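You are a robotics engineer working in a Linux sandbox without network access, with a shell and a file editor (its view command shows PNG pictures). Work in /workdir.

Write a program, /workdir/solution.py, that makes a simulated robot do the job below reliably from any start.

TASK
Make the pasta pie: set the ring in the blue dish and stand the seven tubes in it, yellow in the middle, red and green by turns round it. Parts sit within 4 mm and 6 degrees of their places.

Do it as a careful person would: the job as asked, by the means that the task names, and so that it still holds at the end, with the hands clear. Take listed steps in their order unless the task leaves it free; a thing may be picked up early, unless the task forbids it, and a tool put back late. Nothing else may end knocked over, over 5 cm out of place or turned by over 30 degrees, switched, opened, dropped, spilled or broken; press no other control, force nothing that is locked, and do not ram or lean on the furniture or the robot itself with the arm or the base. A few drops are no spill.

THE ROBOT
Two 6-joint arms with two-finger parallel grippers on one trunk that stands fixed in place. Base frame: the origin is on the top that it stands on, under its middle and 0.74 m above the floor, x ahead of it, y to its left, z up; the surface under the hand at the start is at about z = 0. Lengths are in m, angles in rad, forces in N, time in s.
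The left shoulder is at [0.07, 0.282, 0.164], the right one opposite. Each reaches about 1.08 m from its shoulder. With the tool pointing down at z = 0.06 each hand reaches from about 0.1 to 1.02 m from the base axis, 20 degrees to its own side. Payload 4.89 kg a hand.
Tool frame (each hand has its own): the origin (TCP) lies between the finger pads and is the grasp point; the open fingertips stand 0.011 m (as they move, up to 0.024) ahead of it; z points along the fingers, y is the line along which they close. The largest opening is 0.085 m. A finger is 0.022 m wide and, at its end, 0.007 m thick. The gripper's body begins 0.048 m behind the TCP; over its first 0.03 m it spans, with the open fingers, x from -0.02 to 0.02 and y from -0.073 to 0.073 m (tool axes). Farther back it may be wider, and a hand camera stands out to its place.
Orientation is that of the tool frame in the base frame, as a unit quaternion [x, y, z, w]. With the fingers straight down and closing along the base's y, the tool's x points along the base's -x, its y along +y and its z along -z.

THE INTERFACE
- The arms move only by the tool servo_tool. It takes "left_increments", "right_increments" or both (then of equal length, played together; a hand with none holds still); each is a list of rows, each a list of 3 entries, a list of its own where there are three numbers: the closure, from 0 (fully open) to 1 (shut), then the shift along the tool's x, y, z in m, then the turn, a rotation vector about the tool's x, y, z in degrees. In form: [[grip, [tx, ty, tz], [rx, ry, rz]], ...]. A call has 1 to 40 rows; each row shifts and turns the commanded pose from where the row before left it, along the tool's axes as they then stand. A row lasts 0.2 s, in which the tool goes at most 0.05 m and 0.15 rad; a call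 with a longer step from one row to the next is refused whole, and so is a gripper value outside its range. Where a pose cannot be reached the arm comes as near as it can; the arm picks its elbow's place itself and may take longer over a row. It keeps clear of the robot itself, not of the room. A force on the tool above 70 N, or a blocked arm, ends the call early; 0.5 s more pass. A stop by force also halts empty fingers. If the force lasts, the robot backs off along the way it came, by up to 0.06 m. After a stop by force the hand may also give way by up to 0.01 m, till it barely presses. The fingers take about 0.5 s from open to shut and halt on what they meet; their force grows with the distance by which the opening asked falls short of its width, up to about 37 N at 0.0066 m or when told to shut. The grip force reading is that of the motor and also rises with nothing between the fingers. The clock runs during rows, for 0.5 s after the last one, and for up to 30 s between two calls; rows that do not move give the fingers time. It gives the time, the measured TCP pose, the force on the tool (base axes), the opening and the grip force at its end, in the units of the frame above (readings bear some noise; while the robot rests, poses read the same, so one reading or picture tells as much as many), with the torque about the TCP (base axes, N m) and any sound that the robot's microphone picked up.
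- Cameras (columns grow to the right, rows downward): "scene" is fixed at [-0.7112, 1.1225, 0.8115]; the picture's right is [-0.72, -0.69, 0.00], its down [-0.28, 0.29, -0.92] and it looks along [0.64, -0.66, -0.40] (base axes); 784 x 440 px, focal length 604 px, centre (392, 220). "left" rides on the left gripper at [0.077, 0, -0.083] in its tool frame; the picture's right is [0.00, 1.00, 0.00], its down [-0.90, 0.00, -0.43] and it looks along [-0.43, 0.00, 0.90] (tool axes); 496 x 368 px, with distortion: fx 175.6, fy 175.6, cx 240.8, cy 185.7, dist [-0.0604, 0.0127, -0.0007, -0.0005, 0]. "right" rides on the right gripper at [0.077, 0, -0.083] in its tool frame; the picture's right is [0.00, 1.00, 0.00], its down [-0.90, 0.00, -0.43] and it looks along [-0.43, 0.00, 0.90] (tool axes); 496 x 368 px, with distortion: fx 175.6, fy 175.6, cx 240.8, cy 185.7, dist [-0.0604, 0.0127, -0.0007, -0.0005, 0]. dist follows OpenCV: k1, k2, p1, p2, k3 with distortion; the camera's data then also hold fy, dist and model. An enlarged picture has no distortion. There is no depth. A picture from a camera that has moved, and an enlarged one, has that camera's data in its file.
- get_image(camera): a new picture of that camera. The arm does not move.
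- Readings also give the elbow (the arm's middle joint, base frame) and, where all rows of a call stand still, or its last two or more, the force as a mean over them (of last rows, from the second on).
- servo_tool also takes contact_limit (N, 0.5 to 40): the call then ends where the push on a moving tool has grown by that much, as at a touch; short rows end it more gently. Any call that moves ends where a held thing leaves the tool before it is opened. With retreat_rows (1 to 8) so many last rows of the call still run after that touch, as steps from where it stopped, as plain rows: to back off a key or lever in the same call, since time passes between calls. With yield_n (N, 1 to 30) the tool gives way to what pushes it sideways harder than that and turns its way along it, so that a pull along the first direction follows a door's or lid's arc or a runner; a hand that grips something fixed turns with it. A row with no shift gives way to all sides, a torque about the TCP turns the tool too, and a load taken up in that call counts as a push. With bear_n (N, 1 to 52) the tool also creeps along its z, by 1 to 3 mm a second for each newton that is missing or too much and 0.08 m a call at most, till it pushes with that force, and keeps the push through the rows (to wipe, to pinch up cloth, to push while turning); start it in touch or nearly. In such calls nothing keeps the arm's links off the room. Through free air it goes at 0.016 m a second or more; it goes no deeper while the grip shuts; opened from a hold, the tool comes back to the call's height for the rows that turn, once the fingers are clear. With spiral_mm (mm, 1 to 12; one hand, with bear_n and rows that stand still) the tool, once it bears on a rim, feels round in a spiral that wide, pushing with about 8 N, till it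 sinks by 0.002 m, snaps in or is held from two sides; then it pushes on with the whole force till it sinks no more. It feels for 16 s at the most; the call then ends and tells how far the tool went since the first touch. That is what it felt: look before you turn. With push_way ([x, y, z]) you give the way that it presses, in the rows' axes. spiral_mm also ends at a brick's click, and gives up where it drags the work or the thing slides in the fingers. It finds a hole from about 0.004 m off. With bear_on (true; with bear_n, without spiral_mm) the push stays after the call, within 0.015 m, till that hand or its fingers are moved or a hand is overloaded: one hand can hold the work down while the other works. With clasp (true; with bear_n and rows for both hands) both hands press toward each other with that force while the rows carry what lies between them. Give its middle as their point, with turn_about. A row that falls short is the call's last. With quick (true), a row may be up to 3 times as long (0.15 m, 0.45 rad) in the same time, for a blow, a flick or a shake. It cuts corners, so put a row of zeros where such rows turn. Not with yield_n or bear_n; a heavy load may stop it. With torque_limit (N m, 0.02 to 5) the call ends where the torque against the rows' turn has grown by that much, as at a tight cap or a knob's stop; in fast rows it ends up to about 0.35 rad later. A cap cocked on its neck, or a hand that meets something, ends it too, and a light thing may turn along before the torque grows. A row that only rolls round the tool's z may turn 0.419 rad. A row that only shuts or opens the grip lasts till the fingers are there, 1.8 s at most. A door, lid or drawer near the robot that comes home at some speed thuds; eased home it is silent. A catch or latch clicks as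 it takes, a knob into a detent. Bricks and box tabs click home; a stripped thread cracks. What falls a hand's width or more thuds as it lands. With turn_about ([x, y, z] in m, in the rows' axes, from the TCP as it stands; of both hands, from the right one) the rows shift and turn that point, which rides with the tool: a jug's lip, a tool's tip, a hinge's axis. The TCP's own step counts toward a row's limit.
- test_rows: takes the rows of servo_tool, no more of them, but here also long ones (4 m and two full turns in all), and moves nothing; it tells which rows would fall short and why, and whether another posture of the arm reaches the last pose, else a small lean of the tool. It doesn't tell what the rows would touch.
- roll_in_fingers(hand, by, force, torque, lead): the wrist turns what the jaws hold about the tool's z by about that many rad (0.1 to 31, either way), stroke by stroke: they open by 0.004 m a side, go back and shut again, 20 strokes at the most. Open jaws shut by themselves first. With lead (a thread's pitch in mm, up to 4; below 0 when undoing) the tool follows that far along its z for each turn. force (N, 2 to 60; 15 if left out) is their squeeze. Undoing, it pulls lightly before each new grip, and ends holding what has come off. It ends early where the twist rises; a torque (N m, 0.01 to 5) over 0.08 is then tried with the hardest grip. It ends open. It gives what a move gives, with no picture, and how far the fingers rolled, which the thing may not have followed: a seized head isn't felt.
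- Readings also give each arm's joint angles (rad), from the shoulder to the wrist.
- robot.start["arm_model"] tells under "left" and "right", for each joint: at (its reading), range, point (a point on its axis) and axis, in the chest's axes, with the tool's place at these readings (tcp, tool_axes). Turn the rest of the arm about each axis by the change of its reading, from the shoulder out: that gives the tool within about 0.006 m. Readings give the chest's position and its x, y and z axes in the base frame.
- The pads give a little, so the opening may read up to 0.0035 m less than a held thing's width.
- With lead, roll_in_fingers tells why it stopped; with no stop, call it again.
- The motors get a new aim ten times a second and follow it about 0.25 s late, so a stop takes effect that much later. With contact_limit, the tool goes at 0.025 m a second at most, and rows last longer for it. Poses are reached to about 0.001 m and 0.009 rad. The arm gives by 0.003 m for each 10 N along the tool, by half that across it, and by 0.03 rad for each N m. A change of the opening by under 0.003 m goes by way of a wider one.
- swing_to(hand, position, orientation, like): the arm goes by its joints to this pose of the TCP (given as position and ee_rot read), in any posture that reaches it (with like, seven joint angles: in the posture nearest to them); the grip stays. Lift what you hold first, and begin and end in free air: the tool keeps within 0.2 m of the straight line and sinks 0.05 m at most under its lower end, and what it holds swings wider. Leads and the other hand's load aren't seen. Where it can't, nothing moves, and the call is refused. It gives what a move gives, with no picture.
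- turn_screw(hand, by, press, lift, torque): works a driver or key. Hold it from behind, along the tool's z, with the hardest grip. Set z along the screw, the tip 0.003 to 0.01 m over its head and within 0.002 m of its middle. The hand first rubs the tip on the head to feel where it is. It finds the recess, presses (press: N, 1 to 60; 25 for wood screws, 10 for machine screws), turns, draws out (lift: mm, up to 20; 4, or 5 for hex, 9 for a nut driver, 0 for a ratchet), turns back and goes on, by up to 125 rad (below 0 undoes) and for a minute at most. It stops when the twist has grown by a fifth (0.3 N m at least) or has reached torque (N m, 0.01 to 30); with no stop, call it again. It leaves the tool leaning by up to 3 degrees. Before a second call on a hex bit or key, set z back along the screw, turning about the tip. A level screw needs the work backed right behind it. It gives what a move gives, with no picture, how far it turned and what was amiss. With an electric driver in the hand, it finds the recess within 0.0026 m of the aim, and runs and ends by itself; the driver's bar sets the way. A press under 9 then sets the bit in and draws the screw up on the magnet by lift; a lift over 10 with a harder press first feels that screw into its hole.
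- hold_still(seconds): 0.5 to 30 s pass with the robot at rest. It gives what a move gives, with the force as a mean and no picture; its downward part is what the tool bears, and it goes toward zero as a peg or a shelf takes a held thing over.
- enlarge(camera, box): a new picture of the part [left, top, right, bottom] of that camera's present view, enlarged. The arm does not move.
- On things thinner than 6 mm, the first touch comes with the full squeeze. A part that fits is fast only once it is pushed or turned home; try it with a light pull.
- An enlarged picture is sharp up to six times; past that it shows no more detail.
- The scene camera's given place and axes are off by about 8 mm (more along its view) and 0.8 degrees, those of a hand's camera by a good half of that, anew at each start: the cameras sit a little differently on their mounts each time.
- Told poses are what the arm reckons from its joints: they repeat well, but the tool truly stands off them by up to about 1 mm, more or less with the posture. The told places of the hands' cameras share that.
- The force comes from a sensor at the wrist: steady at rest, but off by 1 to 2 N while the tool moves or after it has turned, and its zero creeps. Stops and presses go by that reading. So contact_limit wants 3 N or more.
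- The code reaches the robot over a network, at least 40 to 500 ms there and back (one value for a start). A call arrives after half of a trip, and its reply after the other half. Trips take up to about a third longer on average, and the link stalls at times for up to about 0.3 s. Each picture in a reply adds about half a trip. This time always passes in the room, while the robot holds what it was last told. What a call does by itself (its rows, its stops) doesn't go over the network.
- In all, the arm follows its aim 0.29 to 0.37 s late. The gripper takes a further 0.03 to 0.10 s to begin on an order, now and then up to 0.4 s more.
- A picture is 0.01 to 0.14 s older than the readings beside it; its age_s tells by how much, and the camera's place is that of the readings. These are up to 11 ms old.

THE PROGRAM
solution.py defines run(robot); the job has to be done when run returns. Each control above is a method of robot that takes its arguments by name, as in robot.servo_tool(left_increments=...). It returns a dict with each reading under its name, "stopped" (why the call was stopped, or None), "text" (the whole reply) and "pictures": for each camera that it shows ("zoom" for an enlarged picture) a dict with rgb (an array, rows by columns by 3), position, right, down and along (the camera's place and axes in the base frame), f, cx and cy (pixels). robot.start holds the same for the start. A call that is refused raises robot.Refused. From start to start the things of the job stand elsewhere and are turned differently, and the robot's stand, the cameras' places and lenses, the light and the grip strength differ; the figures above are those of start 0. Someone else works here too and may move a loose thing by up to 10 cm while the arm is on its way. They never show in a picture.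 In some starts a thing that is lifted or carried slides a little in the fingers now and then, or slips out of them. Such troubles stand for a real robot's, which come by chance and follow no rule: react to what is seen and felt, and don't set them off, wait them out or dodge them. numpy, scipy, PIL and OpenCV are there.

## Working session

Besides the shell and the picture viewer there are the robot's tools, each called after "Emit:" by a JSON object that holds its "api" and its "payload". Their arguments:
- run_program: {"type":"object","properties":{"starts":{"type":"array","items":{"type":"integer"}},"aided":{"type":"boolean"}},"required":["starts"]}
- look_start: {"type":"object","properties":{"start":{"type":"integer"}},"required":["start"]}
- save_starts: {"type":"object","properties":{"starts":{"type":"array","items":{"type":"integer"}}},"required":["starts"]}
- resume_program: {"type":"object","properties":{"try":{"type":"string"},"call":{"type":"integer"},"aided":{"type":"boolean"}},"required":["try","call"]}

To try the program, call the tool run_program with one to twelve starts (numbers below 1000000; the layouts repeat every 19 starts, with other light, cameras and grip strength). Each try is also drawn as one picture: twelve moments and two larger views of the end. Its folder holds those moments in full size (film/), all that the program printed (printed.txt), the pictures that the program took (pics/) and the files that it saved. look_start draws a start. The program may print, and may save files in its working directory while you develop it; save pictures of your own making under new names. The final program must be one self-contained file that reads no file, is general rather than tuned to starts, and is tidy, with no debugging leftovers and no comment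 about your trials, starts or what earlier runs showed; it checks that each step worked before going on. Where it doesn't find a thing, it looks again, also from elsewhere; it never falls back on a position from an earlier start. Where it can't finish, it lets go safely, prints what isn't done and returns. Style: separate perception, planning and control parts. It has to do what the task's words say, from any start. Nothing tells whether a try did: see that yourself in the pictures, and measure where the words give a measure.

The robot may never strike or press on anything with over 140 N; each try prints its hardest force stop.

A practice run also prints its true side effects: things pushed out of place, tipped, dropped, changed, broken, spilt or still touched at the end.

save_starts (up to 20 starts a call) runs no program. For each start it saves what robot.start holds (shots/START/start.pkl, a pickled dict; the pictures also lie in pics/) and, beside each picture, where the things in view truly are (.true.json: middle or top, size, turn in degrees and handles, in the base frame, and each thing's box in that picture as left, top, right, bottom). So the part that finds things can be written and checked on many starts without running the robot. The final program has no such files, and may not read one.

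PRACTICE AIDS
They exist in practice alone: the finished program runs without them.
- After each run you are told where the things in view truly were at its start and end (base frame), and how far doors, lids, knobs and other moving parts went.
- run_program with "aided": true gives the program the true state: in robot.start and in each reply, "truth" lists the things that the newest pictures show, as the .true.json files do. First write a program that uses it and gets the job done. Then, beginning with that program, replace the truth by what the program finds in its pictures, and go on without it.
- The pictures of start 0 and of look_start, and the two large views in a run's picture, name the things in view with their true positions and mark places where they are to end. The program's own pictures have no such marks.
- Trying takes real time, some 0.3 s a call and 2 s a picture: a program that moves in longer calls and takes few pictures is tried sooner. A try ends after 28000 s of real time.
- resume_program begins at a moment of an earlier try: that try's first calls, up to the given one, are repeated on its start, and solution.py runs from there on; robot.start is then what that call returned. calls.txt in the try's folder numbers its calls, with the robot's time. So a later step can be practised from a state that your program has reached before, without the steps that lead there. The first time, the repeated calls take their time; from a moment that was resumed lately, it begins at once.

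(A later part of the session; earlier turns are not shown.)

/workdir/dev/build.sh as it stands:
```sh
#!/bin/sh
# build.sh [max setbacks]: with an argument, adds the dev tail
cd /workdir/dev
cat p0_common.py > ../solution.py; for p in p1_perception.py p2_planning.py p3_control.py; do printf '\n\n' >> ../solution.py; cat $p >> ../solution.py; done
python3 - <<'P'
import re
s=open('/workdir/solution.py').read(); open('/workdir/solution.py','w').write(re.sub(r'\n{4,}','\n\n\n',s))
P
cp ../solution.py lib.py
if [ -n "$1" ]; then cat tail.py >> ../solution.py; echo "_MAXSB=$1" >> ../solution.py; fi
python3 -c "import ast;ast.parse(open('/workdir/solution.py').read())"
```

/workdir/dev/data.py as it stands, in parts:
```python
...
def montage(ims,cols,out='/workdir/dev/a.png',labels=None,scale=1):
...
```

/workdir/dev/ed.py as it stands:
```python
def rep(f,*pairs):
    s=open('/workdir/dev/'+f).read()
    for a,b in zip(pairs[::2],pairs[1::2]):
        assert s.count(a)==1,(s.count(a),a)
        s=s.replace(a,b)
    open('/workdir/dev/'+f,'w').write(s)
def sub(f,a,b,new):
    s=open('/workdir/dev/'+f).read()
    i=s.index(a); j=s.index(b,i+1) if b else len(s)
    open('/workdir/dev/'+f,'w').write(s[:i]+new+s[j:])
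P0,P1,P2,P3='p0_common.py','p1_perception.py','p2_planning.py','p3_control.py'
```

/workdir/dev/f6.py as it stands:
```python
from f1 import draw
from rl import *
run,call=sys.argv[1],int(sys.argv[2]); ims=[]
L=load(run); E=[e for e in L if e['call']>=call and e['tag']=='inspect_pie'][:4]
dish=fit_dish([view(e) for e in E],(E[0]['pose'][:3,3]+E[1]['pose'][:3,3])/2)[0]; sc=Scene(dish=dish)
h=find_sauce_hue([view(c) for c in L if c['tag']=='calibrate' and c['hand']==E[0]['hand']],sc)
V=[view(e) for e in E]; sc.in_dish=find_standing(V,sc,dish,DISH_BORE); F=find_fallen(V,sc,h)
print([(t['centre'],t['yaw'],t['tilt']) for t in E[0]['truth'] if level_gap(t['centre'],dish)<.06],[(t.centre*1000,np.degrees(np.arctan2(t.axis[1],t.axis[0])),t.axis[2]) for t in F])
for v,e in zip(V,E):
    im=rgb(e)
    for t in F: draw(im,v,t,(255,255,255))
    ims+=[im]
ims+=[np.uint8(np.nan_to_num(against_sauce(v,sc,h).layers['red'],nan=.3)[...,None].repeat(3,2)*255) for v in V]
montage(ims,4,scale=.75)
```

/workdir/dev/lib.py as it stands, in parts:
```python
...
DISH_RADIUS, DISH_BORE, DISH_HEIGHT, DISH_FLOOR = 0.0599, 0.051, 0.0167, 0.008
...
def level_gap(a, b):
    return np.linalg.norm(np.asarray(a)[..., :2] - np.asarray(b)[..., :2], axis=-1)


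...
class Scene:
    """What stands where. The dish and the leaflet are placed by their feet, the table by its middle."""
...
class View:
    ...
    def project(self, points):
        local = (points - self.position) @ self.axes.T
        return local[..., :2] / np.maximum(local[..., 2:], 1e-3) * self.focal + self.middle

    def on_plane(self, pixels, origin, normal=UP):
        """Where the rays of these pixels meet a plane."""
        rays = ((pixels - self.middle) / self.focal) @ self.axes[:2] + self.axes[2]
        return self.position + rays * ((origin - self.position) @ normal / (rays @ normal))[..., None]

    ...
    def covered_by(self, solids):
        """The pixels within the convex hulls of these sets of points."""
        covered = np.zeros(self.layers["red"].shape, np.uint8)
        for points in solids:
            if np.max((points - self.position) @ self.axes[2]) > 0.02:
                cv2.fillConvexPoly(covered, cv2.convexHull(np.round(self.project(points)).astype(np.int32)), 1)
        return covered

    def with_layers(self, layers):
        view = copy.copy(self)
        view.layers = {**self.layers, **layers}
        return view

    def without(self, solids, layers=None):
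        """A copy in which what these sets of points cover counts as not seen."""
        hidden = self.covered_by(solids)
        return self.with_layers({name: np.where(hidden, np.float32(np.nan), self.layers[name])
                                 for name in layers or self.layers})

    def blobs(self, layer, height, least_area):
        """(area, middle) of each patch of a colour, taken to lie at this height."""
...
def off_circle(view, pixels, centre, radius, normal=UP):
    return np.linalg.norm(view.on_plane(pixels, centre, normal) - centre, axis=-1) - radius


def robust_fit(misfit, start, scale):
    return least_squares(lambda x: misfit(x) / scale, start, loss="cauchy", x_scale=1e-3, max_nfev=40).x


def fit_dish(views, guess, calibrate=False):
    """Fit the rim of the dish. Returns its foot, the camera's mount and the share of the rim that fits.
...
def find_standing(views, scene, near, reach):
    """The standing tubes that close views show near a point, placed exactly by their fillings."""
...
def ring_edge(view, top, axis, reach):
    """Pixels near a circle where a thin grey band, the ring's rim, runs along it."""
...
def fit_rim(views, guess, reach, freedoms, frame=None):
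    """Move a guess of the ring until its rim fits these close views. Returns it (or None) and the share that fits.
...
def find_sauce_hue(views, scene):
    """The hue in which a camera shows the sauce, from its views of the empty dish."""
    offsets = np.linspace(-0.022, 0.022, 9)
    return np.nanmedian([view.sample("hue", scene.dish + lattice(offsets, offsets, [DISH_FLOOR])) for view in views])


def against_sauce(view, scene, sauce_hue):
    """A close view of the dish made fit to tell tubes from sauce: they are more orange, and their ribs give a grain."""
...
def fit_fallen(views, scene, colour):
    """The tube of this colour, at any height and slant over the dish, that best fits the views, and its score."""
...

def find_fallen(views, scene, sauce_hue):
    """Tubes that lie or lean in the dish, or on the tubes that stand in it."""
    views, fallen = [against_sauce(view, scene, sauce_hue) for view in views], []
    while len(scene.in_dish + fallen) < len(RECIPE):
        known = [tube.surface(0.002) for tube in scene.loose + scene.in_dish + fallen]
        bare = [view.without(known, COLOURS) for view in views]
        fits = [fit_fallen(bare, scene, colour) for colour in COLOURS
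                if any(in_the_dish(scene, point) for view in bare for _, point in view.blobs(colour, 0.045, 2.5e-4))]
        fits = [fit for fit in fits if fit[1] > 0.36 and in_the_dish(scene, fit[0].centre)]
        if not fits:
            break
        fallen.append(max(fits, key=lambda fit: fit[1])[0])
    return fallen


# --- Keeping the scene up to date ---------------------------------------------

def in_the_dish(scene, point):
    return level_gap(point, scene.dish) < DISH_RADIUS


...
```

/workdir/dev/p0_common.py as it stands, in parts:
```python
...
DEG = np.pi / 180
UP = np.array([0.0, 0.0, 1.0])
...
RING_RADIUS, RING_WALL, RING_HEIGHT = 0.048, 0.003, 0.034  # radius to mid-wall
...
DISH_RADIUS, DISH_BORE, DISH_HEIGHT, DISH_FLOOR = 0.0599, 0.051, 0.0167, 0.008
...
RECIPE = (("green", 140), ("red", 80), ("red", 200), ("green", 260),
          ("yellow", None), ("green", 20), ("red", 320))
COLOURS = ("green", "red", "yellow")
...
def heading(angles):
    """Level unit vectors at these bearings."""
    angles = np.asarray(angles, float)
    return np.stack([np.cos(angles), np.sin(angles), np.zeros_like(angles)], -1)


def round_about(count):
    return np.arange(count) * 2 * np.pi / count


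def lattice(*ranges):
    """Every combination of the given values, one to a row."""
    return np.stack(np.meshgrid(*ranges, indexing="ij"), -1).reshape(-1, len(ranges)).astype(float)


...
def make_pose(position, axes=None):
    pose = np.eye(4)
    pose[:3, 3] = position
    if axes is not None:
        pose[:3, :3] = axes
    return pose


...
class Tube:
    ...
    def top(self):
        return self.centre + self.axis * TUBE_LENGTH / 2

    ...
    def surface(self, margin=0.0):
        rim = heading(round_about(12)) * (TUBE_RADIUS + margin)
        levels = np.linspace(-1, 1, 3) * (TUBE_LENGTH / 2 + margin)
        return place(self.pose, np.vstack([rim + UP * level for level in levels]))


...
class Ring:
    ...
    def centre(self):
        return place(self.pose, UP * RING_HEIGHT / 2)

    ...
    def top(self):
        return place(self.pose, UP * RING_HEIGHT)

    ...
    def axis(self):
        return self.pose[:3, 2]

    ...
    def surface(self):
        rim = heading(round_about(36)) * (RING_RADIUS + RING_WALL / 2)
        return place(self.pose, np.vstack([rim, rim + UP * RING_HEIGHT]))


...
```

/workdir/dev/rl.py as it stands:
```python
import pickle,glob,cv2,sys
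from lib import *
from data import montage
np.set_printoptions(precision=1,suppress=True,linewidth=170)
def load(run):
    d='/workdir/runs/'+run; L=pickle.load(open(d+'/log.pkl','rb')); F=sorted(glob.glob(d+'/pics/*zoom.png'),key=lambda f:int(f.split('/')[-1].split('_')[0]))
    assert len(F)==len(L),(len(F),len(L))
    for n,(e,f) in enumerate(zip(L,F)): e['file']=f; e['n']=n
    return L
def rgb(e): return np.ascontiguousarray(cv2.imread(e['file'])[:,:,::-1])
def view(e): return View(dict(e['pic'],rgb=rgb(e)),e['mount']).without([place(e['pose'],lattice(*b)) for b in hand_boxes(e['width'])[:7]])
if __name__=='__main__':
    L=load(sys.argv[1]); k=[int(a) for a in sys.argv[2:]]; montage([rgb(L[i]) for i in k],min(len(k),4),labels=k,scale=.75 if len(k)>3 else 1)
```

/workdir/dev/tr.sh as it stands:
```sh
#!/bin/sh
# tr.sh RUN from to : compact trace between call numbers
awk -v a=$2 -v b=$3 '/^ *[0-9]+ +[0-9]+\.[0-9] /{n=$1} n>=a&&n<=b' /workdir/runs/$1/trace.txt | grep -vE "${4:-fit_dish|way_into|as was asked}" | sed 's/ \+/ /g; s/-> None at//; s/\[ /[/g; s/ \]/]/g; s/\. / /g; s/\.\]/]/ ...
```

```bash
cd /workdir/dev; export OMP_NUM_THREADS=1; python3 f6.py 017_start62 622; W=330 ./tr.sh 017_start62 615 700
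```

```text
[([0.353, -0.093, 0.025], -110.0, 0), ([0.352, -0.089, 0.032], 72.0, 0), ([0.38, -0.104, 0.032], 40.0, 0), ([0.328, -0.072, 0.032], 125.0, 0), ([0.355, -0.056, 0.032], 129.0, 0), ([0.381, -0.073, 0.032], 179.0, 0), ([0.355, -0.118, 0.06], -164.0, 37), ([0.355, -0.089, 0.009], -90.0, 0)] []
 615 1100.8 look_closely r[611.2 204.5 18.6] t0.1 -> r[611.9 204.7 24] 
 617 1104.1 approach  -> V([611.9 204.7 60.6] z[0 0 -1] x[-1 0.3 0] o50 c0.5 rp0) 
 618 1105.7 set_opening left 0.0500 [611.7 204.4 134.7] w50.4 F[0.7, -0.7, -1.8] 
 619 1108.8 feel_to left [611.9 204.7 85.6] 0.0050 6 -> 0.0005 at[612.2 204.3 86.1] w50.4 F[0.2, 0.3, 0.2] 
 620 1111.8 feel_to left [611.9 204.7 60.6] 0.0030 5 -> -0.0001 at[611.5 204.4 60.5] w50.4 F[0.1, -0.2, 0.1] 
 621 1113.4 set_opening left 0.0220 [612.5 204.6 60.9] w29.0 F[0.4, 0.1, -0.2] 
 622 1115.4 SETBACK the fingers do not hold what they should ['next_step', 'add_tube', 'stand_in_pie', 'take', 'check_hold']
 623 1116.9 set_opening left 0.0333 [611.8 204.6 134.9] w33.6 F[0.0, -0.2, -1.3] 
 629 1123.3 read_pie [v174, v175] dish[355.1 -89.1 0] ring[353.9 -87.8 8] b-110.0 t[0 0] boards2
 loose []
 in [g[327.8 -72.5 32], r[354.8 -56.4 32], g[381.3 -73.4 32], y[352.6 -89.4 32], g[355.6 -118.2 60.1] t36.3]  -> None 
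 635 1138.5 read_pie [v174, v175, v176, v177] dish[355.3 -89 0] ring[354.1 -87.7 8] b-109.5 t[0 0] boards2
 in [g[327.8 -72.5 32], r[354.7 -56.4 32], g[381.2 -73.4 32], y[352.5 -89.4 32], r[380.4 -104.3 32]]  -> None (1.7s)
 651 1160.5 read_table [v178, v179, v180, v181, v182, v183, v184, v185] dish[355.3 -89 0] ring[354.1 -87.7 8] b-109.5 t[0 0] boards2
 loose [r[609.3 205.8 24]]
 in [g[327.8 -72.5 32], r[354.7 -56.4 32], g[381.2 -73.4 32], y[352.5 -89.4 32], r[380.4 -104.3 32]] -> False (1.6s)
 663 1180.8 read_table [v178, v179, v180, v181, v182, v183, v184, v185] dish[355.3 -89 0] ring[354.1 -87.7 8] b-109.5 t[0 0] boards2
 in [g[327.8 -72.5 32], r[354.7 -56.4 32], g[381.2 -73.4 32], y[352.5 -89.4 32], r[380.4 -104.3 32]] -> False (2.1s)
 673 1197.0 read_table [v178, v179, v180, v181, v182, v183, v184, v185] dish[355.3 -89 0] ring[354.1 -87.7 8] b-109.5 t[0 0] boards2
 loose [r[608.9 206 24]]
 in [g[327.8 -72.5 32], r[354.7 -56.4 32], g[381.2 -73.4 32], y[352.5 -89.4 32], r[380.4 -104.3 32]] -> False (2.8s)
 673 1197.0 choose [r[608.9 206 24]] -> [r[608.9 206 24], left] (1.1s)
 675 1206.1 approach  -> V([608.9 206 60.6] z[0 0 -1] x[-1 0.3 0] o50 c0.5 rp0) 
 676 1206.1 look_closely r[608.9 206 24] -> r[610.8 204.6 24] 
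 678 1209.0 approach  -> V([610.8 204.6 60.6] z[0 0 -1] x[-1 0.3 0] o50 c0.5 rp0) 
 679 1210.6 set_opening left 0.0500 [610.6 205.1 134.9] w50.4 F[0.0, -0.2, -0.6] 
 680 1213.7 feel_to left [610.8 204.6 85.6] 0.0050 6 -> 0.0001 at[611 205.2 85.7] w50.4 F[0.3, -0.1, 0.1] 
 681 1216.7 feel_to left [610.8 204.6 60.6] 0.0030 5 -> 0.0000 at[610.5 204.6 60.6] w50.4 F[-0.1, 0.0, 0.1] 
 682 1219.0 set_opening left 0.0220 [610.9 204.8 61.1] w29.0 F[-0.4, 0.1, -0.1] 
 loose []
 in [g[327.8 -72.5 32], r[354.7 -56.4 32], g[381.2 -73.4 32], y[352.5 -89.4 32], r[380.4 -104.3 32]] [327.9 -104 32] -> [[324.5 -105.8 32], [327.1 -104.2 32], [327.1 -104.6 32]] 
 685 1225.3 approach  -> V([327.1 -104.6 80.7] z[0 0 -1] x[-0.6 0.8 0] o34 c3.2 rp0) 
 687 1225.3 look_at_held -> None r[-0.2 -0.3 37.2] 
 689 1229.9 feel_to left [324.6 -105.4 110.2] 0.0015 -> 0.0067 at[325.1 -105.9 116.9] w29.0 F[-0.1, -0.4, 0.8] 
 692 1231.9 look_at_held -> None r[0.2 -0.3 36.7] 
 694 1236.4 feel_to left [324.9 -105.8 109.7] 0.0015 -> 0.0073 at[325.3 -106.1 117] w29.0 F[0.1, 0.0, 0.7] 
 697 1238.2 look_at_held -> None r[0.2 -0.2 36.9] 
 699 1243.0 feel_to left [324.8 -105.8 109.9] 0.0015 -> 0.0070 at[324.9 -106 116.9] w29.0 F[-0.4, 0.0, 0.9] 
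 700 1244.9 SETBACK the tube caught on its way in ['next_step', 'add_tube', 'stand_in_pie']
```

View /workdir/dev/a.png

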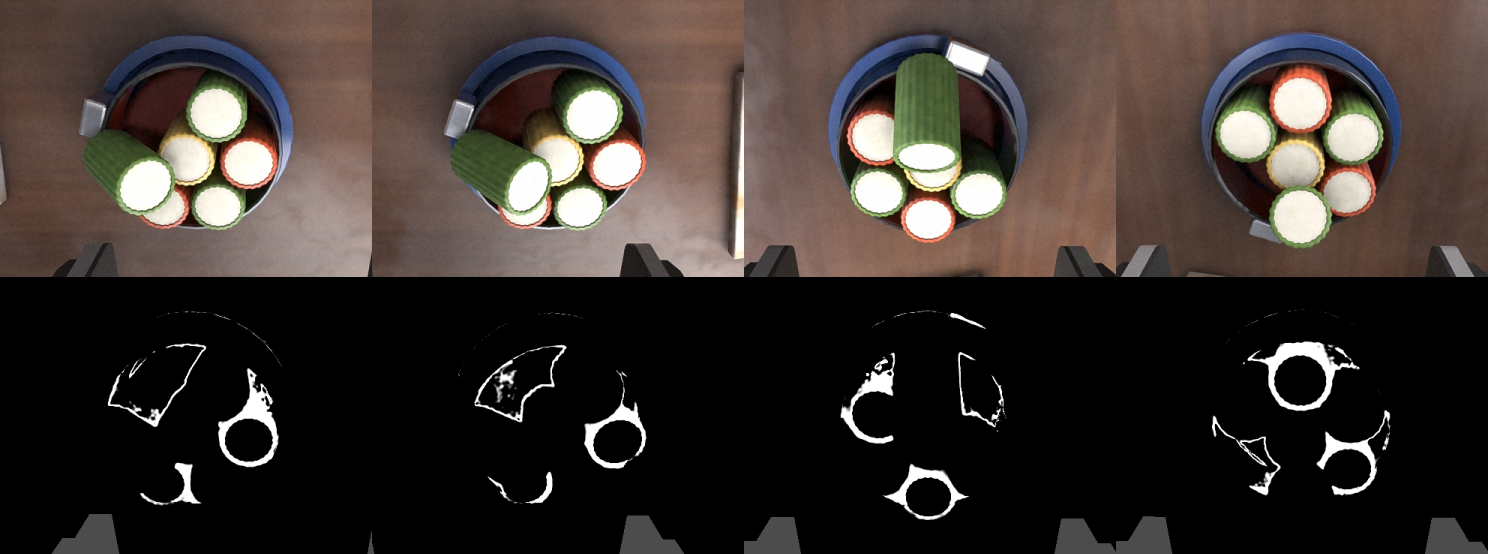

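```bash
cd /workdir/dev; export OMP_NUM_THREADS=1; cat > f8.py <<'E'
# all inspections in given runs where truth has a non-standing tube in the dish: scores
import lib
from rl import *
vals=[]
_ff=lib.fit_fallen
def ff(v,s,c):
    r=_ff(v,s,c); vals.append((c,r[1],r[0])); return r
lib.fit_fallen=ff
def groups(L):
    G=[]
    for e in L:
        if e['tag']!='inspect_pie': continue
        yaw=np.degrees(np.arctan2(-e['pose'][1,0],-e['pose'][0,0]))
        if G and G[-1][-1]['n']==e['n']-1 and (len(G[-1]) in(1,3) or (len(G[-1])==2 and abs(yaw)>45)): G[-1].append(e)
        else: G.append([e])
    return [g for g in G if len(g) in (2,4)]
def truth(g):
    T={}
    for e in g:
        for t in e['truth'] or []: T[(t['name'],tuple(t['centre']))]=t
    return list(T.values())
if __name__=='__main__':
  for d in sum((sorted(glob.glob('/workdir/runs/%s*'%a)) for a in sys.argv[2:]),[]):
    run=d.split('/')[-1]; L=load(run)
    dish=np.array([t for c in L for t in (c['truth'] or []) if 'dish' in t['name']][0]['centre']); dish[2]=0
    H={h:find_sauce_hue([view(c) for c in L if c['tag']=='calibrate' and c['hand']==h],Scene(dish=dish)) for h in ('left','right')}
    for g in groups(L):
        T=[t for t in truth(g) if 'tube' in t['name'] and level_gap(t['centre'],dish)<.06]
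        B=[t for t in T if abs(t['centre'][2]-.032)>.003 or 5<t['tilt']<175]
        if not B and sys.argv[1]=='bad': continue
        for k in sorted({2,len(g)}):
            V=[view(e) for e in g[:k]]; sc=Scene(dish=dish); vals.clear()
            sc.in_dish=find_standing(V,sc,dish,DISH_RADIUS); F=find_fallen(V,sc,H[g[0]['hand']])
            s=['%s%.2f%s'%(c[0],v,'*' if any(np.linalg.norm(t.centre-b['centre'])<.008 for b in B) else '') for c,v,t in vals if level_gap(t.centre,dish)<.06]
            if B or s or len(T)!=len(sc.in_dish): print(run,g[0]['call'],k,'true %d+%d got %d+%d'%(len(T)-len(B),len(B),len(sc.in_dish),len(F)),[(int(b['centre'][2]*1000),b['tilt']) for b in B],*s,flush=True)
E
python3 f8.py bad 017
```

```text
017_start52 442 2 true 2+1 got 2+1 [(23, 90)] r0.44*
017_start52 442 4 true 2+1 got 2+1 [(23, 90)] r0.42*
017_start52 481 2 true 2+1 got 2+1 [(23, 90)] r0.45*
017_start52 481 4 true 2+1 got 2+1 [(23, 90)] r0.41*
017_start52 520 2 true 2+1 got 2+1 [(23, 90)] r0.48*
017_start52 520 4 true 2+1 got 2+1 [(23, 90)] r0.44*
017_start52 569 2 true 2+1 got 2+1 [(23, 90)] r0.46*
017_start52 569 4 true 2+1 got 2+1 [(23, 90)] r0.43*
017_start52 631 2 true 2+1 got 2+1 [(23, 90)] r0.47*
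017_start52 631 4 true 2+1 got 2+1 [(23, 90)] r0.44*
017_start62 378 2 true 5+1 got 4+1 [(60, 37)] g0.38*
017_start62 378 4 true 5+1 got 5+0 [(60, 37)] g0.31*
017_start62 442 2 true 5+1 got 4+1 [(60, 37)] g0.39*
017_start62 442 4 true 5+1 got 5+0 [(60, 37)] g0.30*
017_start62 507 2 true 5+1 got 4+1 [(60, 37)] g0.39*
017_start62 507 4 true 5+1 got 5+0 [(60, 37)] g0.30*
017_start62 626 2 true 5+1 got 4+1 [(60, 37)] g0.38*
017_start62 626 4 true 5+1 got 5+0 [(60, 37)] g0.29*
```

```bash
cd /workdir/dev; export OMP_NUM_THREADS=1; cat f1.py | head -40; cat f2.py | head -30; cat g1.py | head -30; cat f5.py
```

```text
from rl import *
import time
def sauce_hue(views,dish):
    pts=dish+UP*DISH_FLOOR+lattice(np.linspace(-.022,.022,9),np.linspace(-.022,.022,9),[0])
    return np.nanmedian([v.sample('hue',pts) for v in views])
def desauce(view,h0):
    v=copy.copy(view); v.layers=dict(v.layers)
    v.layers['red']=v.layers['red']*ramp(cv2.GaussianBlur(v.layers['hue'].clip(-5,25),(0,0),1.5)-h0,0.6,2.2)
    return v
def fit_fallen(views,colour,near):
    score=tube_score(views,colour); offs=np.arange(-0.048,0.049,0.008); fits=[]
    for z in np.arange(.023,.085,.0115):
        tr=np.vstack([lattice(near[0]+offs,near[1]+offs,[z],b,[t*DEG]) for b,t in (([0],0),(round_about(8),50),(round_about(6)/2,90))])
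        rough,_=best_of(score,tr)
        fits.append(climb(score,rough,[.006,.006,.008,.4,.5],6))
    best,_=max(fits,key=lambda f:f[1])
    best,val=climb(score,best,[.003,.003,.005,.2,.25],6)
    return Tube(colour,best[:3],tube_axes(best)),val
def fallen(views,scene,standing):
    views=[v.without([t.surface(.002) for t in standing],COLOURS) for v in views]; out=[]
    for k in range(4):
        fits=[fit_fallen(views,c,scene.dish) for c in COLOURS if any(level_gap(p,scene.dish)<.06 for v in views for a,p in v.blobs(c,.04,2.5e-4))]
        fits=[f for f in fits if in_the_dish(scene,f[0].centre)]
        if not fits: break
        t,val=max(fits,key=lambda f:f[1]); out.append((t,val))
        if val<.3: break
        views=[v.without([t.surface(.002)],COLOURS) for v in views]
    return out
def draw(im,v,t,col):
    for lv in (-1,1):
        p=v.project(place(t.pose,heading(round_about(24))*TUBE_RADIUS+UP*lv*TUBE_LENGTH/2)); cv2.polylines(im,[np.int32(p)],True,col,1)
    cv2.polylines(im,[cv2.convexHull(np.int32(v.project(t.surface())))],True,col,1)
if __name__=='__main__':
  ims=[];lab=[]
  for run in sys.argv[1:]:
    L=load('014_start'+run); M=[e for e in L if e['tag']=='_make']
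    dish=np.array([t for c in L for t in (c['truth'] or []) if 'dish' in t['name']][0]['centre']); dish[2]=0
    for k in range(0,len(M),5):
        E=M[k:k+4]; h0=sauce_hue([view(c) for c in L if c['tag']=='calibrate' and c['hand']==E[0]['hand']],dish)
        V=[desauce(view(e),h0) for e in E]; sc=Scene(dish=dish)
import f1,os
from f1 import *
PRI=float(os.environ.get('PRI',.5)); RW=float(os.environ.get('RW',.5))
def desauce(view,h0,dish):
    v=copy.copy(view); v.layers=L=dict(v.layers)
    hue=cv2.GaussianBlur(L['hue'].clip(-5,30),(0,0),1.5)
    inside=np.isnan(view.without([dish+heading(round_about(24))*DISH_RADIUS+UP*DISH_HEIGHT],['red']).layers['red'])
    L['red']=np.where(inside,ramp(hue-h0,0.6,2.2)*ramp(hue,24,20)*ramp(L['saturation'],.2,.3),L['red'])
    D=L['log red']-cv2.GaussianBlur(L['log red'],(0,0),3); gy,gx=np.gradient(D); n=gx*gx+gy*gy+1e-6
    L['c']=cv2.GaussianBlur((gy*gy-gx*gx)/n,(0,0),3); L['s']=cv2.GaussianBlur(-2*gx*gy/n,(0,0),3)
    return v
def tube_score(views, colour):
    def score(trials):
        centres, axes = trials[:, :3], tube_axes(trials)
        shared, joint = 0.0, PRI*len(views)
        for view in views:
            sight = unit(view.position - centres)
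            end_on = (sight * axes).sum(-1)
            along = axes * np.where(end_on < 0, -1, 1)[:, None]
            across = unit(np.cross(along, sight))
            frames = np.stack([np.cross(across, along), across, along, np.cross(sight, across)], 1)
            side, rim, filling, surround = (centres[:, None] + part @ frames for part in TUBE_SAMPLES)
            for points, area in ((side, np.sqrt(np.maximum(1 - end_on ** 2, 0))), (rim, 0.14 * np.abs(end_on))):
                coloured = view.sample(colour, points)
                if points is side:
                    d=unit(view.project(points+axes[:,None]*.001)-view.project(points)); 
                    al=view.sample('c',points)*(d[...,0]**2-d[...,1]**2)+view.sample('s',points)*2*d[...,0]*d[...,1]
                    coloured=coloured*(1-RW+RW*al)
                shared = shared + area * np.nan_to_num(coloured).mean(-1)
                joint = joint + area * (~np.isnan(coloured)).mean(-1)
from rl import *
import time,os
def ring_score(views, margin):
    spokes = heading(round_about(24))
    def score(trials):
        axes = unit(np.c_[trials[:, 3:], np.ones(len(trials))])[:, None]
        outward = unit(spokes - axes * (axes * spokes).sum(-1, keepdims=True))
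        wall, darker = trials[:, None, :3] + outward * RING_RADIUS, []
        for view in views:
            sight = view.position - wall
            breadth = np.abs((sight * outward).sum(-1) / (sight * axes).sum(-1)) * RING_HEIGHT
            beside = outward * (margin + breadth / 2)[..., None]
            around = np.minimum(view.sample("log red", wall + beside), view.sample("log red", wall - beside))
            darker.append(np.clip(2 * (around - view.sample("log red", wall)), -0.5, 1) - float(os.environ.get('B',.7))*view.sample("blue", wall))
        return mean_seen(np.array(darker), axis=0).mean(-1)
    return score
def mk(x):
    axis=unit(np.r_[x[3:],1]); return Ring(make_pose(x[:3]-axis*RING_HEIGHT/2,tipped(axis)))
def find_ring2(views,spots):
    score=ring_score(views,.007)
    fits=[]
    for z in (0,.013):
        rough,_=best_of(score,np.c_[spots+UP*(z+RING_HEIGHT/2),0*spots[:,:2]])
        fits.append(climb(score,rough,[.01,.01,.01,.25,.25],8))
    x,val=max(fits,key=lambda f:f[1])
    return mk(x),val
def cases():
  for d in sorted(glob.glob('/workdir/runs/016_*')):
    run=d.split('/')[-1]; L=load(run)
    dish=np.array([t for c in L for t in (c['truth'] or []) if 'dish' in t['name']][0]['centre']); dish[2]=0
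from rl import *
for d in sum((sorted(glob.glob('/workdir/runs/%s*'%a)) for a in sys.argv[1:]),[]):
    run=d.split('/')[-1]; L=load(run); out=[]
    dish=np.array([t for c in L for t in (c['truth'] or []) if 'dish' in t['name']][0]['centre']); dish[2]=0
    H={h:find_sauce_hue([view(c) for c in L if c['tag']=='calibrate' and c['hand']==h],Scene(dish=dish)) for h in ('left','right')}
    M=[e for e in L if e['tag']=='inspect_pie']; G=[M[k:k+2] for k in range(0,min(len(M)-1,36),2)]
    M=[e for e in L if e['tag']=='_make']; G+=[M[k:k+2] for k in range(0,len(M),5)]
    for E in G:
        T=[t for t in E[0]['truth'] if 'ring' in t['name'] and level_gap(t['centre'],dish)<.01]
        if not T: continue
        V=[view(e) for e in E]; sc=Scene(dish=dish,ring=Ring(make_pose(dish+UP*DISH_FLOOR,turn(UP*CLASP_BEARING))))
        read_pie(V,sc,H[E[0]['hand']]); out.append(np.nan if sc.ring is None else wrapped(sc.ring.bearing-T[0]['yaw']*DEG)/DEG)
    print(run,np.array(out),flush=True)
```

```bash
cd /workdir/dev; export OMP_NUM_THREADS=1; (timeout 550 python3 f8.py all 017_start5 > o1.txt &  timeout 550 python3 f8.py all 017_start6 > o2.txt; wait); cat o1.txt o2.txt | sed 's/017_start//' | awk '{printf "%s | ", $0}' | sed 's/true //g; s/got //g; s/ \[\]//g'
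```

```text
52 442 2 2+1 2+1 [(23, 90)] r0.44* | 52 442 4 2+1 2+1 [(23, 90)] r0.42* | 52 481 2 2+1 2+1 [(23, 90)] r0.45* | 52 481 4 2+1 2+1 [(23, 90)] r0.41* | 52 520 2 2+1 2+1 [(23, 90)] r0.48* | 52 520 4 2+1 2+1 [(23, 90)] r0.44* | 52 569 2 2+1 2+1 [(23, 90)] r0.46* | 52 569 4 2+1 2+1 [(23, 90)] r0.43* | 52 631 2 2+1 2+1 [(23, 90)] r0.47* | 52 631 4 2+1 2+1 [(23, 90)] r0.44* | 62 378 2 5+1 4+1 [(60, 37)] g0.38* | 62 378 4 5+1 5+0 [(60, 37)] g0.31* | 62 442 2 5+1 4+1 [(60, 37)] g0.39* | 62 442 4 5+1 5+0 [(60, 37)] g0.30* | 62 507 2 5+1 4+1 [(60, 37)] g0.39* | 62 507 4 5+1 5+0 [(60, 37)] g0.30* | 62 626 2 5+1 4+1 [(60, 37)] g0.38* | 62 626 4 5+1 5+0 [(60, 37)] g0.29* | 62 710 2 6+0 5+0 g0.10 r0.12 | 62 710 4 6+0 6+0 g0.10 r0.08 | 62 755 4 5+0 5+0 r0.11 | 
```

```bash
cd /workdir/dev; export OMP_NUM_THREADS=1; python3 - <<'E'
from ed import *
sub(P1,'def find_fallen(','# --- Keeping the scene','''def unexplained(view, colour, known):
    """A view in which a colour only counts where these tubes do not account for it, nor for its absence."""
    layer = view.layers[colour]
    alike, others = (view.covered_by([tube.surface(0.002) for tube in known if (tube.colour == colour) == same])
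                     for same in (True, False))
    return view.with_layers({colour: np.where(alike | (others & (layer < 0.8)), np.float32(np.nan), layer)})


def find_fallen(views, scene, sauce_hue):
    """Tubes that lie or lean in the dish, or on the tubes that stand in it."""
    views, fallen = [against_sauce(view, scene, sauce_hue) for view in views], []
    while len(scene.in_dish + fallen) < len(RECIPE):
        fits = []
        for colour in COLOURS:
            bare = [unexplained(view, colour, scene.loose + scene.in_dish + fallen) for view in views]
            if any(in_the_dish(scene, point) for view in bare for _, point in view.blobs(colour, 0.045, 2.5e-4)):
                fits.append(fit_fallen(bare, scene, colour))
        fits = [fit for fit in fits if fit[1] > 0.3 and in_the_dish(scene, fit[0].centre)]
        if not fits:
            break
        fallen.append(max(fits, key=lambda fit: fit[1])[0])
    return fallen


''')
E
./build.sh; cat > f9.py <<'E'
from f8 import *
for d in sorted(glob.glob('/workdir/runs/014_*')):
    run=d.split('/')[-1]; L=load(run); M=[e for e in L if e['tag']=='_make']; out=[]
    dish=np.array([t for c in L for t in (c['truth'] or []) if 'dish' in t['name']][0]['centre']); dish[2]=0
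    for k in range(0,len(M),5):
        g=M[k:k+4]; h=find_sauce_hue([view(c) for c in L if c['tag']=='calibrate' and c['hand']==g[0]['hand']],Scene(dish=dish))
        T=[t for t in truth(g) if 'tube' in t['name'] and level_gap(t['centre'],dish)<.06]
        B=[t for t in T if abs(t['centre'][2]-.032)>.003 or 5<t['tilt']<175]
        V=[view(e) for e in g]; sc=Scene(dish=dish); vals.clear()
        sc.in_dish=find_standing(V,sc,dish,DISH_RADIUS); F=find_fallen(V,sc,h)
        out.append('%d+%d/%d+%d %s'%(len(T)-len(B),len(B),len(sc.in_dish),len(F),' '.join('%s%.2f%s'%(c[0],v,'*' if any(np.linalg.norm(t.centre-b['centre'])<.008 for b in B) else '') for c,v,t in vals if level_gap(t.centre,dish)<.06)))
    print(run[9:],' | '.join(out),flush=True)
E
(timeout 550 python3 f8.py bad 017 > o1.txt &  timeout 550 python3 f9.py > o2.txt; wait); cat o1.txt | sed 's/017_start//' | awk '{printf "%s | ", $0}' | sed 's/true //g; s/got //g; s/ \[\]//g'; echo; cat o2.txt
```

```text
52 442 2 2+1 2+1 [(23, 90)] r0.46* | 52 442 4 2+1 2+1 [(23, 90)] r0.42* | 52 481 2 2+1 2+1 [(23, 90)] r0.48* | 52 481 4 2+1 2+1 [(23, 90)] r0.42* | 52 520 2 2+1 2+1 [(23, 90)] r0.48* | 52 520 4 2+1 2+1 [(23, 90)] r0.44* | 52 569 2 2+1 2+1 [(23, 90)] r0.48* | 52 569 4 2+1 2+1 [(23, 90)] r0.43* | 52 631 2 2+1 2+1 [(23, 90)] r0.47* | 52 631 4 2+1 2+1 [(23, 90)] r0.44* | 62 378 2 5+1 4+1 [(60, 37)] g0.40* | 62 378 4 5+1 5+1 [(60, 37)] g0.38* | 62 442 2 5+1 4+1 [(60, 37)] g0.40* | 62 442 4 5+1 5+1 [(60, 37)] g0.38* | 62 507 2 5+1 4+1 [(60, 37)] g0.40* | 62 507 4 5+1 5+1 [(60, 37)] g0.38* | 62 626 2 5+1 4+1 [(60, 37)] g0.40* | 62 626 4 5+1 5+1 [(60, 37)] g0.38* | 
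27 1+1/1+1 r0.41* | 1+1/1+1 r0.40* | 1+1/1+1 r0.40*
38 0+1/0+1 r0.41* | 0+2/0+2 g0.47* r0.38* r0.39* | 0+3/0+3 g0.31* r0.45* g0.38* r0.37* r0.37*
39 1+1/1+1 r0.47* | 1+2/1+2 g0.52* r0.34* r0.41* | 1+3/1+2 g0.51* r0.40* r0.40* r0.25*
40 3+1/3+1 r0.40* | 3+2/3+2 r0.27* y0.49* r0.35*
41 4+0/4+0  | 4+1/3+1 g0.07 y0.37* g0.13 | 4+1/3+1 g0.13 y0.38* g0.15
42 3+0/3+0  | 4+0/4+0 
44 3+0/3+0  | 3+0/3+0  | 3+1/3+1 y0.47*
47 1+1/0+1 g0.10 r0.43* g0.14 | 2+1/1+1 g0.12 r0.44* g0.16 | 3+0/3+0 
48 2+0/2+0  | 2+0/2+0  | 2+1/2+1 r0.35*
49 2+1/2+1 r0.39* | 2+1/2+1 r0.39* | 3+1/3+1 r0.38*
```

```bash
cd /workdir/dev; export OMP_NUM_THREADS=1; cat > h1.py <<'E'
from f8 import *
def bare_views(views,tubes):
    tops = [tube.top + lattice([0], [0], [-0.014, 0])[:, None] + heading(round_about(12)) * 0.016 for tube in tubes]
    return [view.without([top.reshape(-1, 3) for top in tops]) for view in views]
if __name__=='__main__':
 for d in sum((sorted(glob.glob('/workdir/runs/%s*'%a)) for a in sys.argv[1:]),[]):
    run=d.split('/')[-1]; L=load(run); out=[]
    dish=np.array([t for c in L for t in (c['truth'] or []) if 'dish' in t['name']][0]['centre']); dish[2]=0
    for g in groups(L):
        T=[t for t in truth(g) if 'tube' in t['name'] and level_gap(t['centre'],dish)<.06]
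        R=[t for t in truth(g) if 'ring' in t['name'] and level_gap(t['centre'],dish)<.06]
        if len(T)<4 or not R: continue
        V=[view(e) for e in g[:2]]; sc=Scene(dish=fit_dish(V,dish)[0])
        sc.in_dish=find_standing(V,sc,dish,DISH_RADIUS); B=bare_views(V,sc.in_dish)
        r0=Ring(make_pose(sc.dish+UP*DISH_FLOOR))
        a,sa=fit_rim(B,r0,.004,(1,1,0,0,0,0)); b,sb=fit_rim(B,r0,.006,(1,1,1,1,1,0))
        out.append('%d n%d%s %.2f%s %.2f %s'%(g[0]['call'],len(T),' T(z%.0f t%d)'%(R[0]['centre'][2]*1000-25,R[0]['tilt']) if R[0]['tilt'] else '',sa,'' if a else 'X',sb,'X' if b is None else 'z%.1f t%.1f'%(b.centre[2]*1000-25,np.degrees(np.arccos(b.axis[2])))))
    print(run,' | '.join(out),flush=True)
E
(timeout 550 python3 h1.py 017 > o1.txt &  timeout 550 python3 h1.py 015 > o2.txt; wait); cat o1.txt o2.txt
```

```text
017_start52 834 n4 0.43 0.54 z1.1 t2.4 | 861 n5 0.47 0.56 z1.8 t1.7 | 869 n5 0.43 0.53 z1.7 t2.2 | 912 n6 0.35 0.44 z2.3 t1.9 | 972 n7 0.33 0.41 z2.7 t1.2
017_start57 229 n4 0.44 0.56 z1.5 t1.7 | 237 n4 0.46 0.55 z1.2 t2.0 | 264 n5 0.45 0.55 z1.2 t1.4 | 292 n6 0.38 0.47 z1.3 t1.7 | 316 n6 0.35 0.47 z2.1 t1.6 | 347 n7 0.35 0.43 z2.4 t1.8
017_start59 308 n4 0.41 0.51 z0.8 t3.1 | 339 n5 0.40 0.52 z1.1 t2.8 | 362 n5 0.40 0.50 z1.1 t3.1 | 390 n6 0.34 0.43 z1.4 t2.3 | 410 n6 0.33 0.42 z1.2 t2.5 | 452 n6 0.33 0.43 z1.4 t2.5 | 479 n7 0.33 0.42 z2.2 t1.9
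017_start61 333 n4 0.38 0.45 z0.7 t2.2 | 341 n4 0.37X 0.48 z1.8 t1.6 | 369 n5 0.35X 0.48 z1.6 t2.0 | 407 n5 0.35X 0.48 z1.4 t2.1 | 447 n5 0.36X 0.50 z1.4 t2.1 | 474 n6 0.31X 0.38 z1.9 t1.7 | 498 n6 0.31X 0.40 z1.8 t1.8 | 525 n7 0.27X 0.36 z2.1 t2.0
017_start62 244 n4 0.42 0.55 z0.7 t2.4 | 269 n5 0.44 0.56 z1.1 t1.9 | 314 n4 0.53 0.70 z1.4 t1.0 | 341 n5 0.44 0.57 z1.1 t1.7 | 349 n5 0.45 0.59 z1.9 t1.8 | 378 n6 0.35 0.45 z2.6 t1.7 | 442 n6 0.36 0.47 z2.5 t1.8 | 507 n6 0.36 0.47 z2.6 t1.7 | 626 n6 0.35 0.48 z2.1 t2.0 | 710 n6 T(z22 t32) 0.12X 0.12 X | 755 n5 T(z5 t6) 0.52 0.75 z6.8 t8.3 | 782 n4 T(z4 t5) 0.50 0.64 z5.1 t7.3 | 809 n5 0.39X 0.53 z1.3 t2.6 | 836 n6 0.32X 0.42 z1.8 t2.2 | 863 n7 0.35 0.42 z2.1 t2.2
017_start64 461 n4 0.39 0.52 z1.0 t2.2 | 485 n4 0.39 0.50 z1.0 t1.7 | 522 n4 0.38 0.49 z1.0 t2.5 | 583 n5 0.33X 0.44 z1.9 t1.3 | 610 n6 0.28X 0.43 z3.0 t1.3 | 653 n7 0.27X 0.38 z2.9 t1.2
015_start32 230 n4 0.33X 0.46 z0.8 t2.6 | 295 n5 0.33X 0.47 z1.0 t2.1 | 342 n6 0.30X 0.40 z1.4 t1.9 | 369 n7 0.30 0.40 z1.6 t2.2
015_start33 272 n4 0.40 0.52 z1.3 t2.4 | 299 n5 0.38X 0.50 z1.2 t2.2 | 307 n5 0.40 0.52 z1.6 t1.7 | 350 n6 0.33 0.45 z2.3 t1.4 | 358 n6 0.33X 0.45 z1.7 t1.7 | 462 n6 0.35 0.46 z1.7 t1.6 | 507 n7 0.28X 0.37 z1.7 t1.8
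015_start34 262 n4 0.45 0.53 z1.3 t1.6 | 270 n4 0.40 0.50 z1.0 t1.8 | 297 n5 0.38X 0.51 z1.5 t1.7 | 324 n6 0.31 0.45 z2.2 t1.3 | 351 n7 0.33 0.42 z2.7 t1.2
015_start35 465 n4 0.41 0.50 z1.7 t1.5 | 508 n5 0.38 0.47 z1.3 t2.1 | 533 n5 0.36X 0.45 z1.4 t1.9 | 564 n6 0.28X 0.38 z1.7 t1.8 | 586 n6 0.27X 0.38 z2.1 t1.4 | 633 n7 0.32 0.43 z3.0 t0.9
015_start36 211 n4 0.39 0.53 z0.8 t2.6 | 219 n4 0.36X 0.47 z1.0 t2.4 | 246 n5 0.36X 0.48 z1.1 t2.3 | 254 n5 0.38 0.49 z0.6 t2.6 | 287 n6 0.33 0.43 z1.8 t2.0 | 295 n6 0.31X 0.41 z1.4 t2.1 | 322 n7 0.28X 0.39 z2.2 t1.7
015_start37 234 n4 0.42 0.53 z1.7 t2.3 | 277 n5 0.35X 0.50 z2.0 t1.8 | 308 n6 0.35 0.42 z2.1 t1.8 | 316 n6 0.32X 0.44 z2.3 t1.1 | 333 n6 0.31X 0.43 z2.0 t1.5 | 357 n6 0.34X 0.50 z2.8 t1.3 | 384 n7 0.33 0.45 z2.6 t1.3
```

```bash
cd /workdir/dev; export OMP_NUM_THREADS=1; cat > h2.py <<'E'
from h1 import *
ims=[]
for run,call in (('017_start64',653),('015_start32',230)):
    L=load(run); g=[g for g in groups(L) if g[0]['call']==call][0]
    dish=np.array([t for c in L for t in (c['truth'] or []) if 'dish' in t['name']][0]['centre']); dish[2]=0
    V=[view(e) for e in g[:2]]; sc=Scene(dish=fit_dish(V,dish)[0])
    sc.in_dish=find_standing(V,sc,dish,DISH_RADIUS); B=bare_views(V,sc.in_dish)
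    r0=Ring(make_pose(sc.dish+UP*DISH_FLOOR))
    for v,e in list(zip(B,g))[:1]:
        S=2.4; im=cv2.resize(rgb(e),None,fx=S,fy=S,interpolation=cv2.INTER_CUBIC)
        for p in v.project(r0.top+heading(round_about(40))*RING_RADIUS): cv2.circle(im,tuple(np.int32((p+.5)*S)),1,(0,255,255),-1)
        for p in ring_edge(v,r0.top,UP,.004): cv2.circle(im,tuple(np.int32((p+.5)*S)),1,(255,0,255),-1)
        ims.append(im[60:820,200:1000])
montage(ims,2)
E
python3 h2.py
```

```text
(no output)
```

View /workdir/dev/a.png

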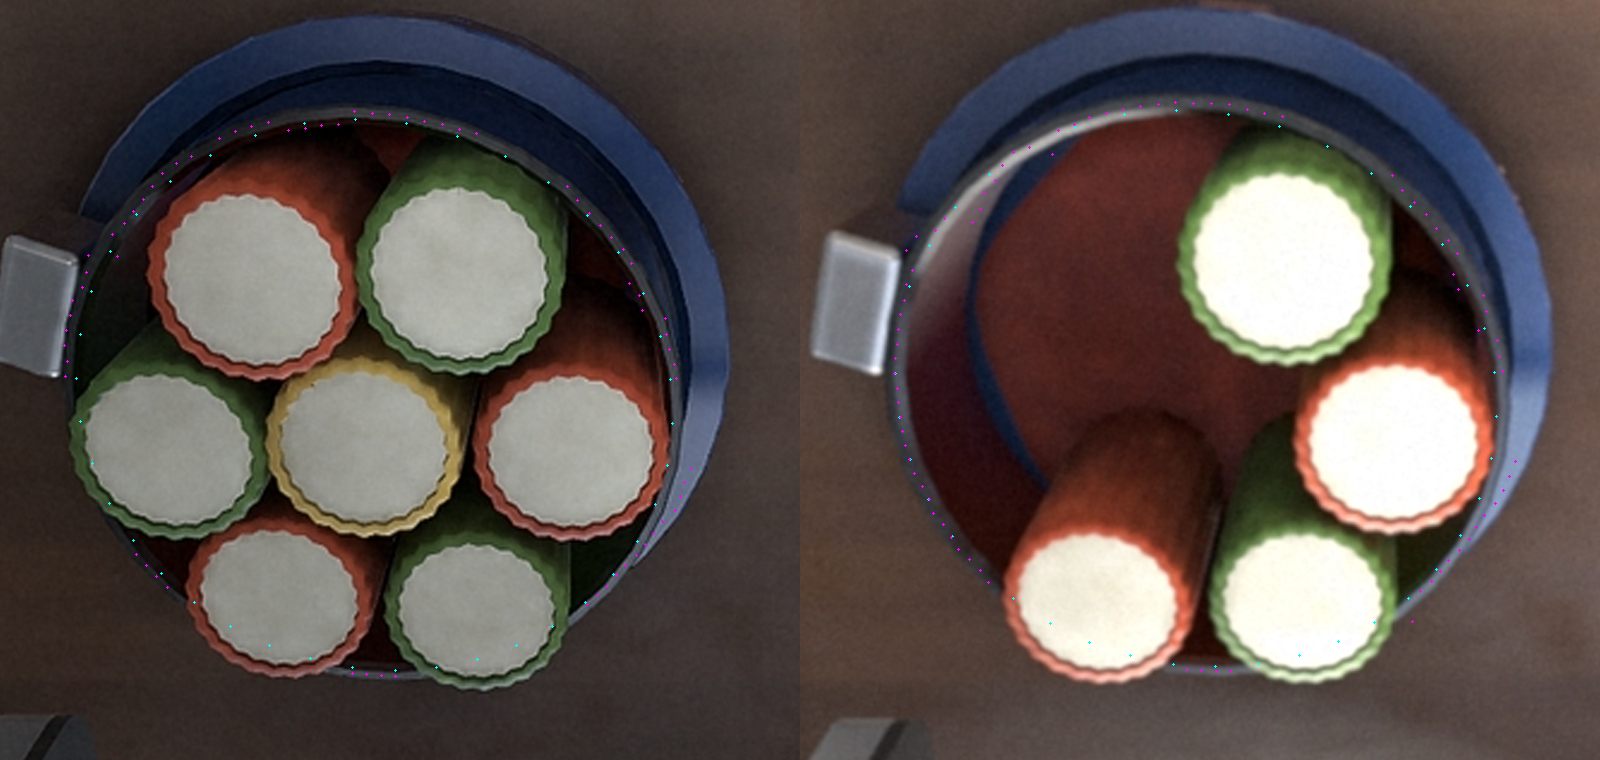

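```bash
cd /workdir/dev; export OMP_NUM_THREADS=1; cat > h3.py <<'E'
from h1 import *
res=[];prof=[]
for run in ('017_start52','017_start64','015_start32','015_start36','017_start59'):
    L=load(run); dish=np.array([t for c in L for t in (c['truth'] or []) if 'dish' in t['name']][0]['centre']); dish[2]=0
    for g in groups(L)[:9]:
        R=[t for t in truth(g) if 'ring' in t['name'] and level_gap(t['centre'],dish)<.01 and t['tilt']==0]
        if not R: continue
        V=[view(e) for e in g]; sc=Scene(dish=fit_dish(V,dish)[0])
        sc.in_dish=find_standing(V,sc,dish,DISH_RADIUS); B=bare_views(V,sc.in_dish)
        r0,_=fit_rim(B,Ring(make_pose(sc.dish+UP*DISH_FLOOR)),.006,(1,1,1,1,1,0))
        E=[ring_edge(v,r0.top,r0.axis,.002) for v in B]
        f=lambda x:np.concatenate([off_circle(v,p,np.r_[x[:2],.042],x[2]) for v,p in zip(B,E)])
        x=robust_fit(f,np.r_[r0.top[:2],.048],.0004)
        f2=lambda x:np.concatenate([off_circle(v,p,x[:3],x[3]) for v,p in zip(B,E)])
        y=robust_fit(f2,np.r_[r0.top[:2],.042,.048],.0004)
        res.append([len(g),len(sc.in_dish),x[2]*1000,np.median(abs(f(x)))*1e4,y[2]*1000,y[3]*1000,np.median(abs(f2(y)))*1e4,*(r0.axis[:2]/DEG)])
        P=np.vstack([v.on_plane(p,UP*.042) for v,p in zip(B[:2],E[:2])])[:,:2]-x[:2]
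        prof.append(np.c_[np.degrees(np.arctan2(P[:,1],P[:,0])),np.linalg.norm(P,axis=1)*1000])
res=np.array(res); print(res[::3]); print(res.mean(0)); P=np.vstack(prof)
print([(a,round(float(np.median(P[abs(P[:,0]-a)<10,1])),2)) for a in range(-170,180,20) if (abs(P[:,0]-a)<10).any()])
E
python3 h3.py
```

```text
[[ 2.   0.  48.4  1.2 41.4 48.6  1.  -1.1 -0. ]
 [ 2.   2.  48.6  1.9 41.6 48.8  1.9 -1.9  0.1]
 [ 2.   2.  48.5  2.7 40.5 49.   1.9 -2.6  0.2]
 [ 2.   0.  48.5  1.9 40.5 48.8  1.4 -1.3 -0.7]
 [ 2.   0.  48.5  2.1 40.3 48.9  1.5 -1.6 -0.5]
 [ 2.   3.  48.7  2.7 39.7 49.3  1.5 -2.3 -0.2]
 [ 2.   6.  48.8  2.5 40.9 49.1  2.3 -1.7  0.9]
 [ 2.   1.  48.5  1.8 40.5 48.9  1.2 -1.5 -0.2]
 [ 2.   4.  48.8  2.5 40.7 49.1  2.3 -2.5  0.4]
 [ 2.   5.  48.7  2.7 40.1 49.2  2.3 -2.5  0.6]
 [ 2.   2.  48.7  2.  41.1 48.9  1.9 -2.6 -0.1]
 [ 2.   3.  48.7  1.8 40.6 49.1  1.6 -2.6 -0.2]]
[ 2.1  2.3 48.6  2.2 40.8 48.9  1.7 -2.  -0. ]
[(-170, 48.69), (-150, 48.64), (-130, 48.62), (-110, 48.45), (-90, 48.22), (-70, 48.55), (-50, 48.77), (-30, 48.51), (-10, 48.72), (10, 48.62), (30, 48.43), (50, 48.57), (70, 48.6), (90, 48.43), (110, 48.39), (130, 48.51), (150, 48.71), (170, 48.74)]
```

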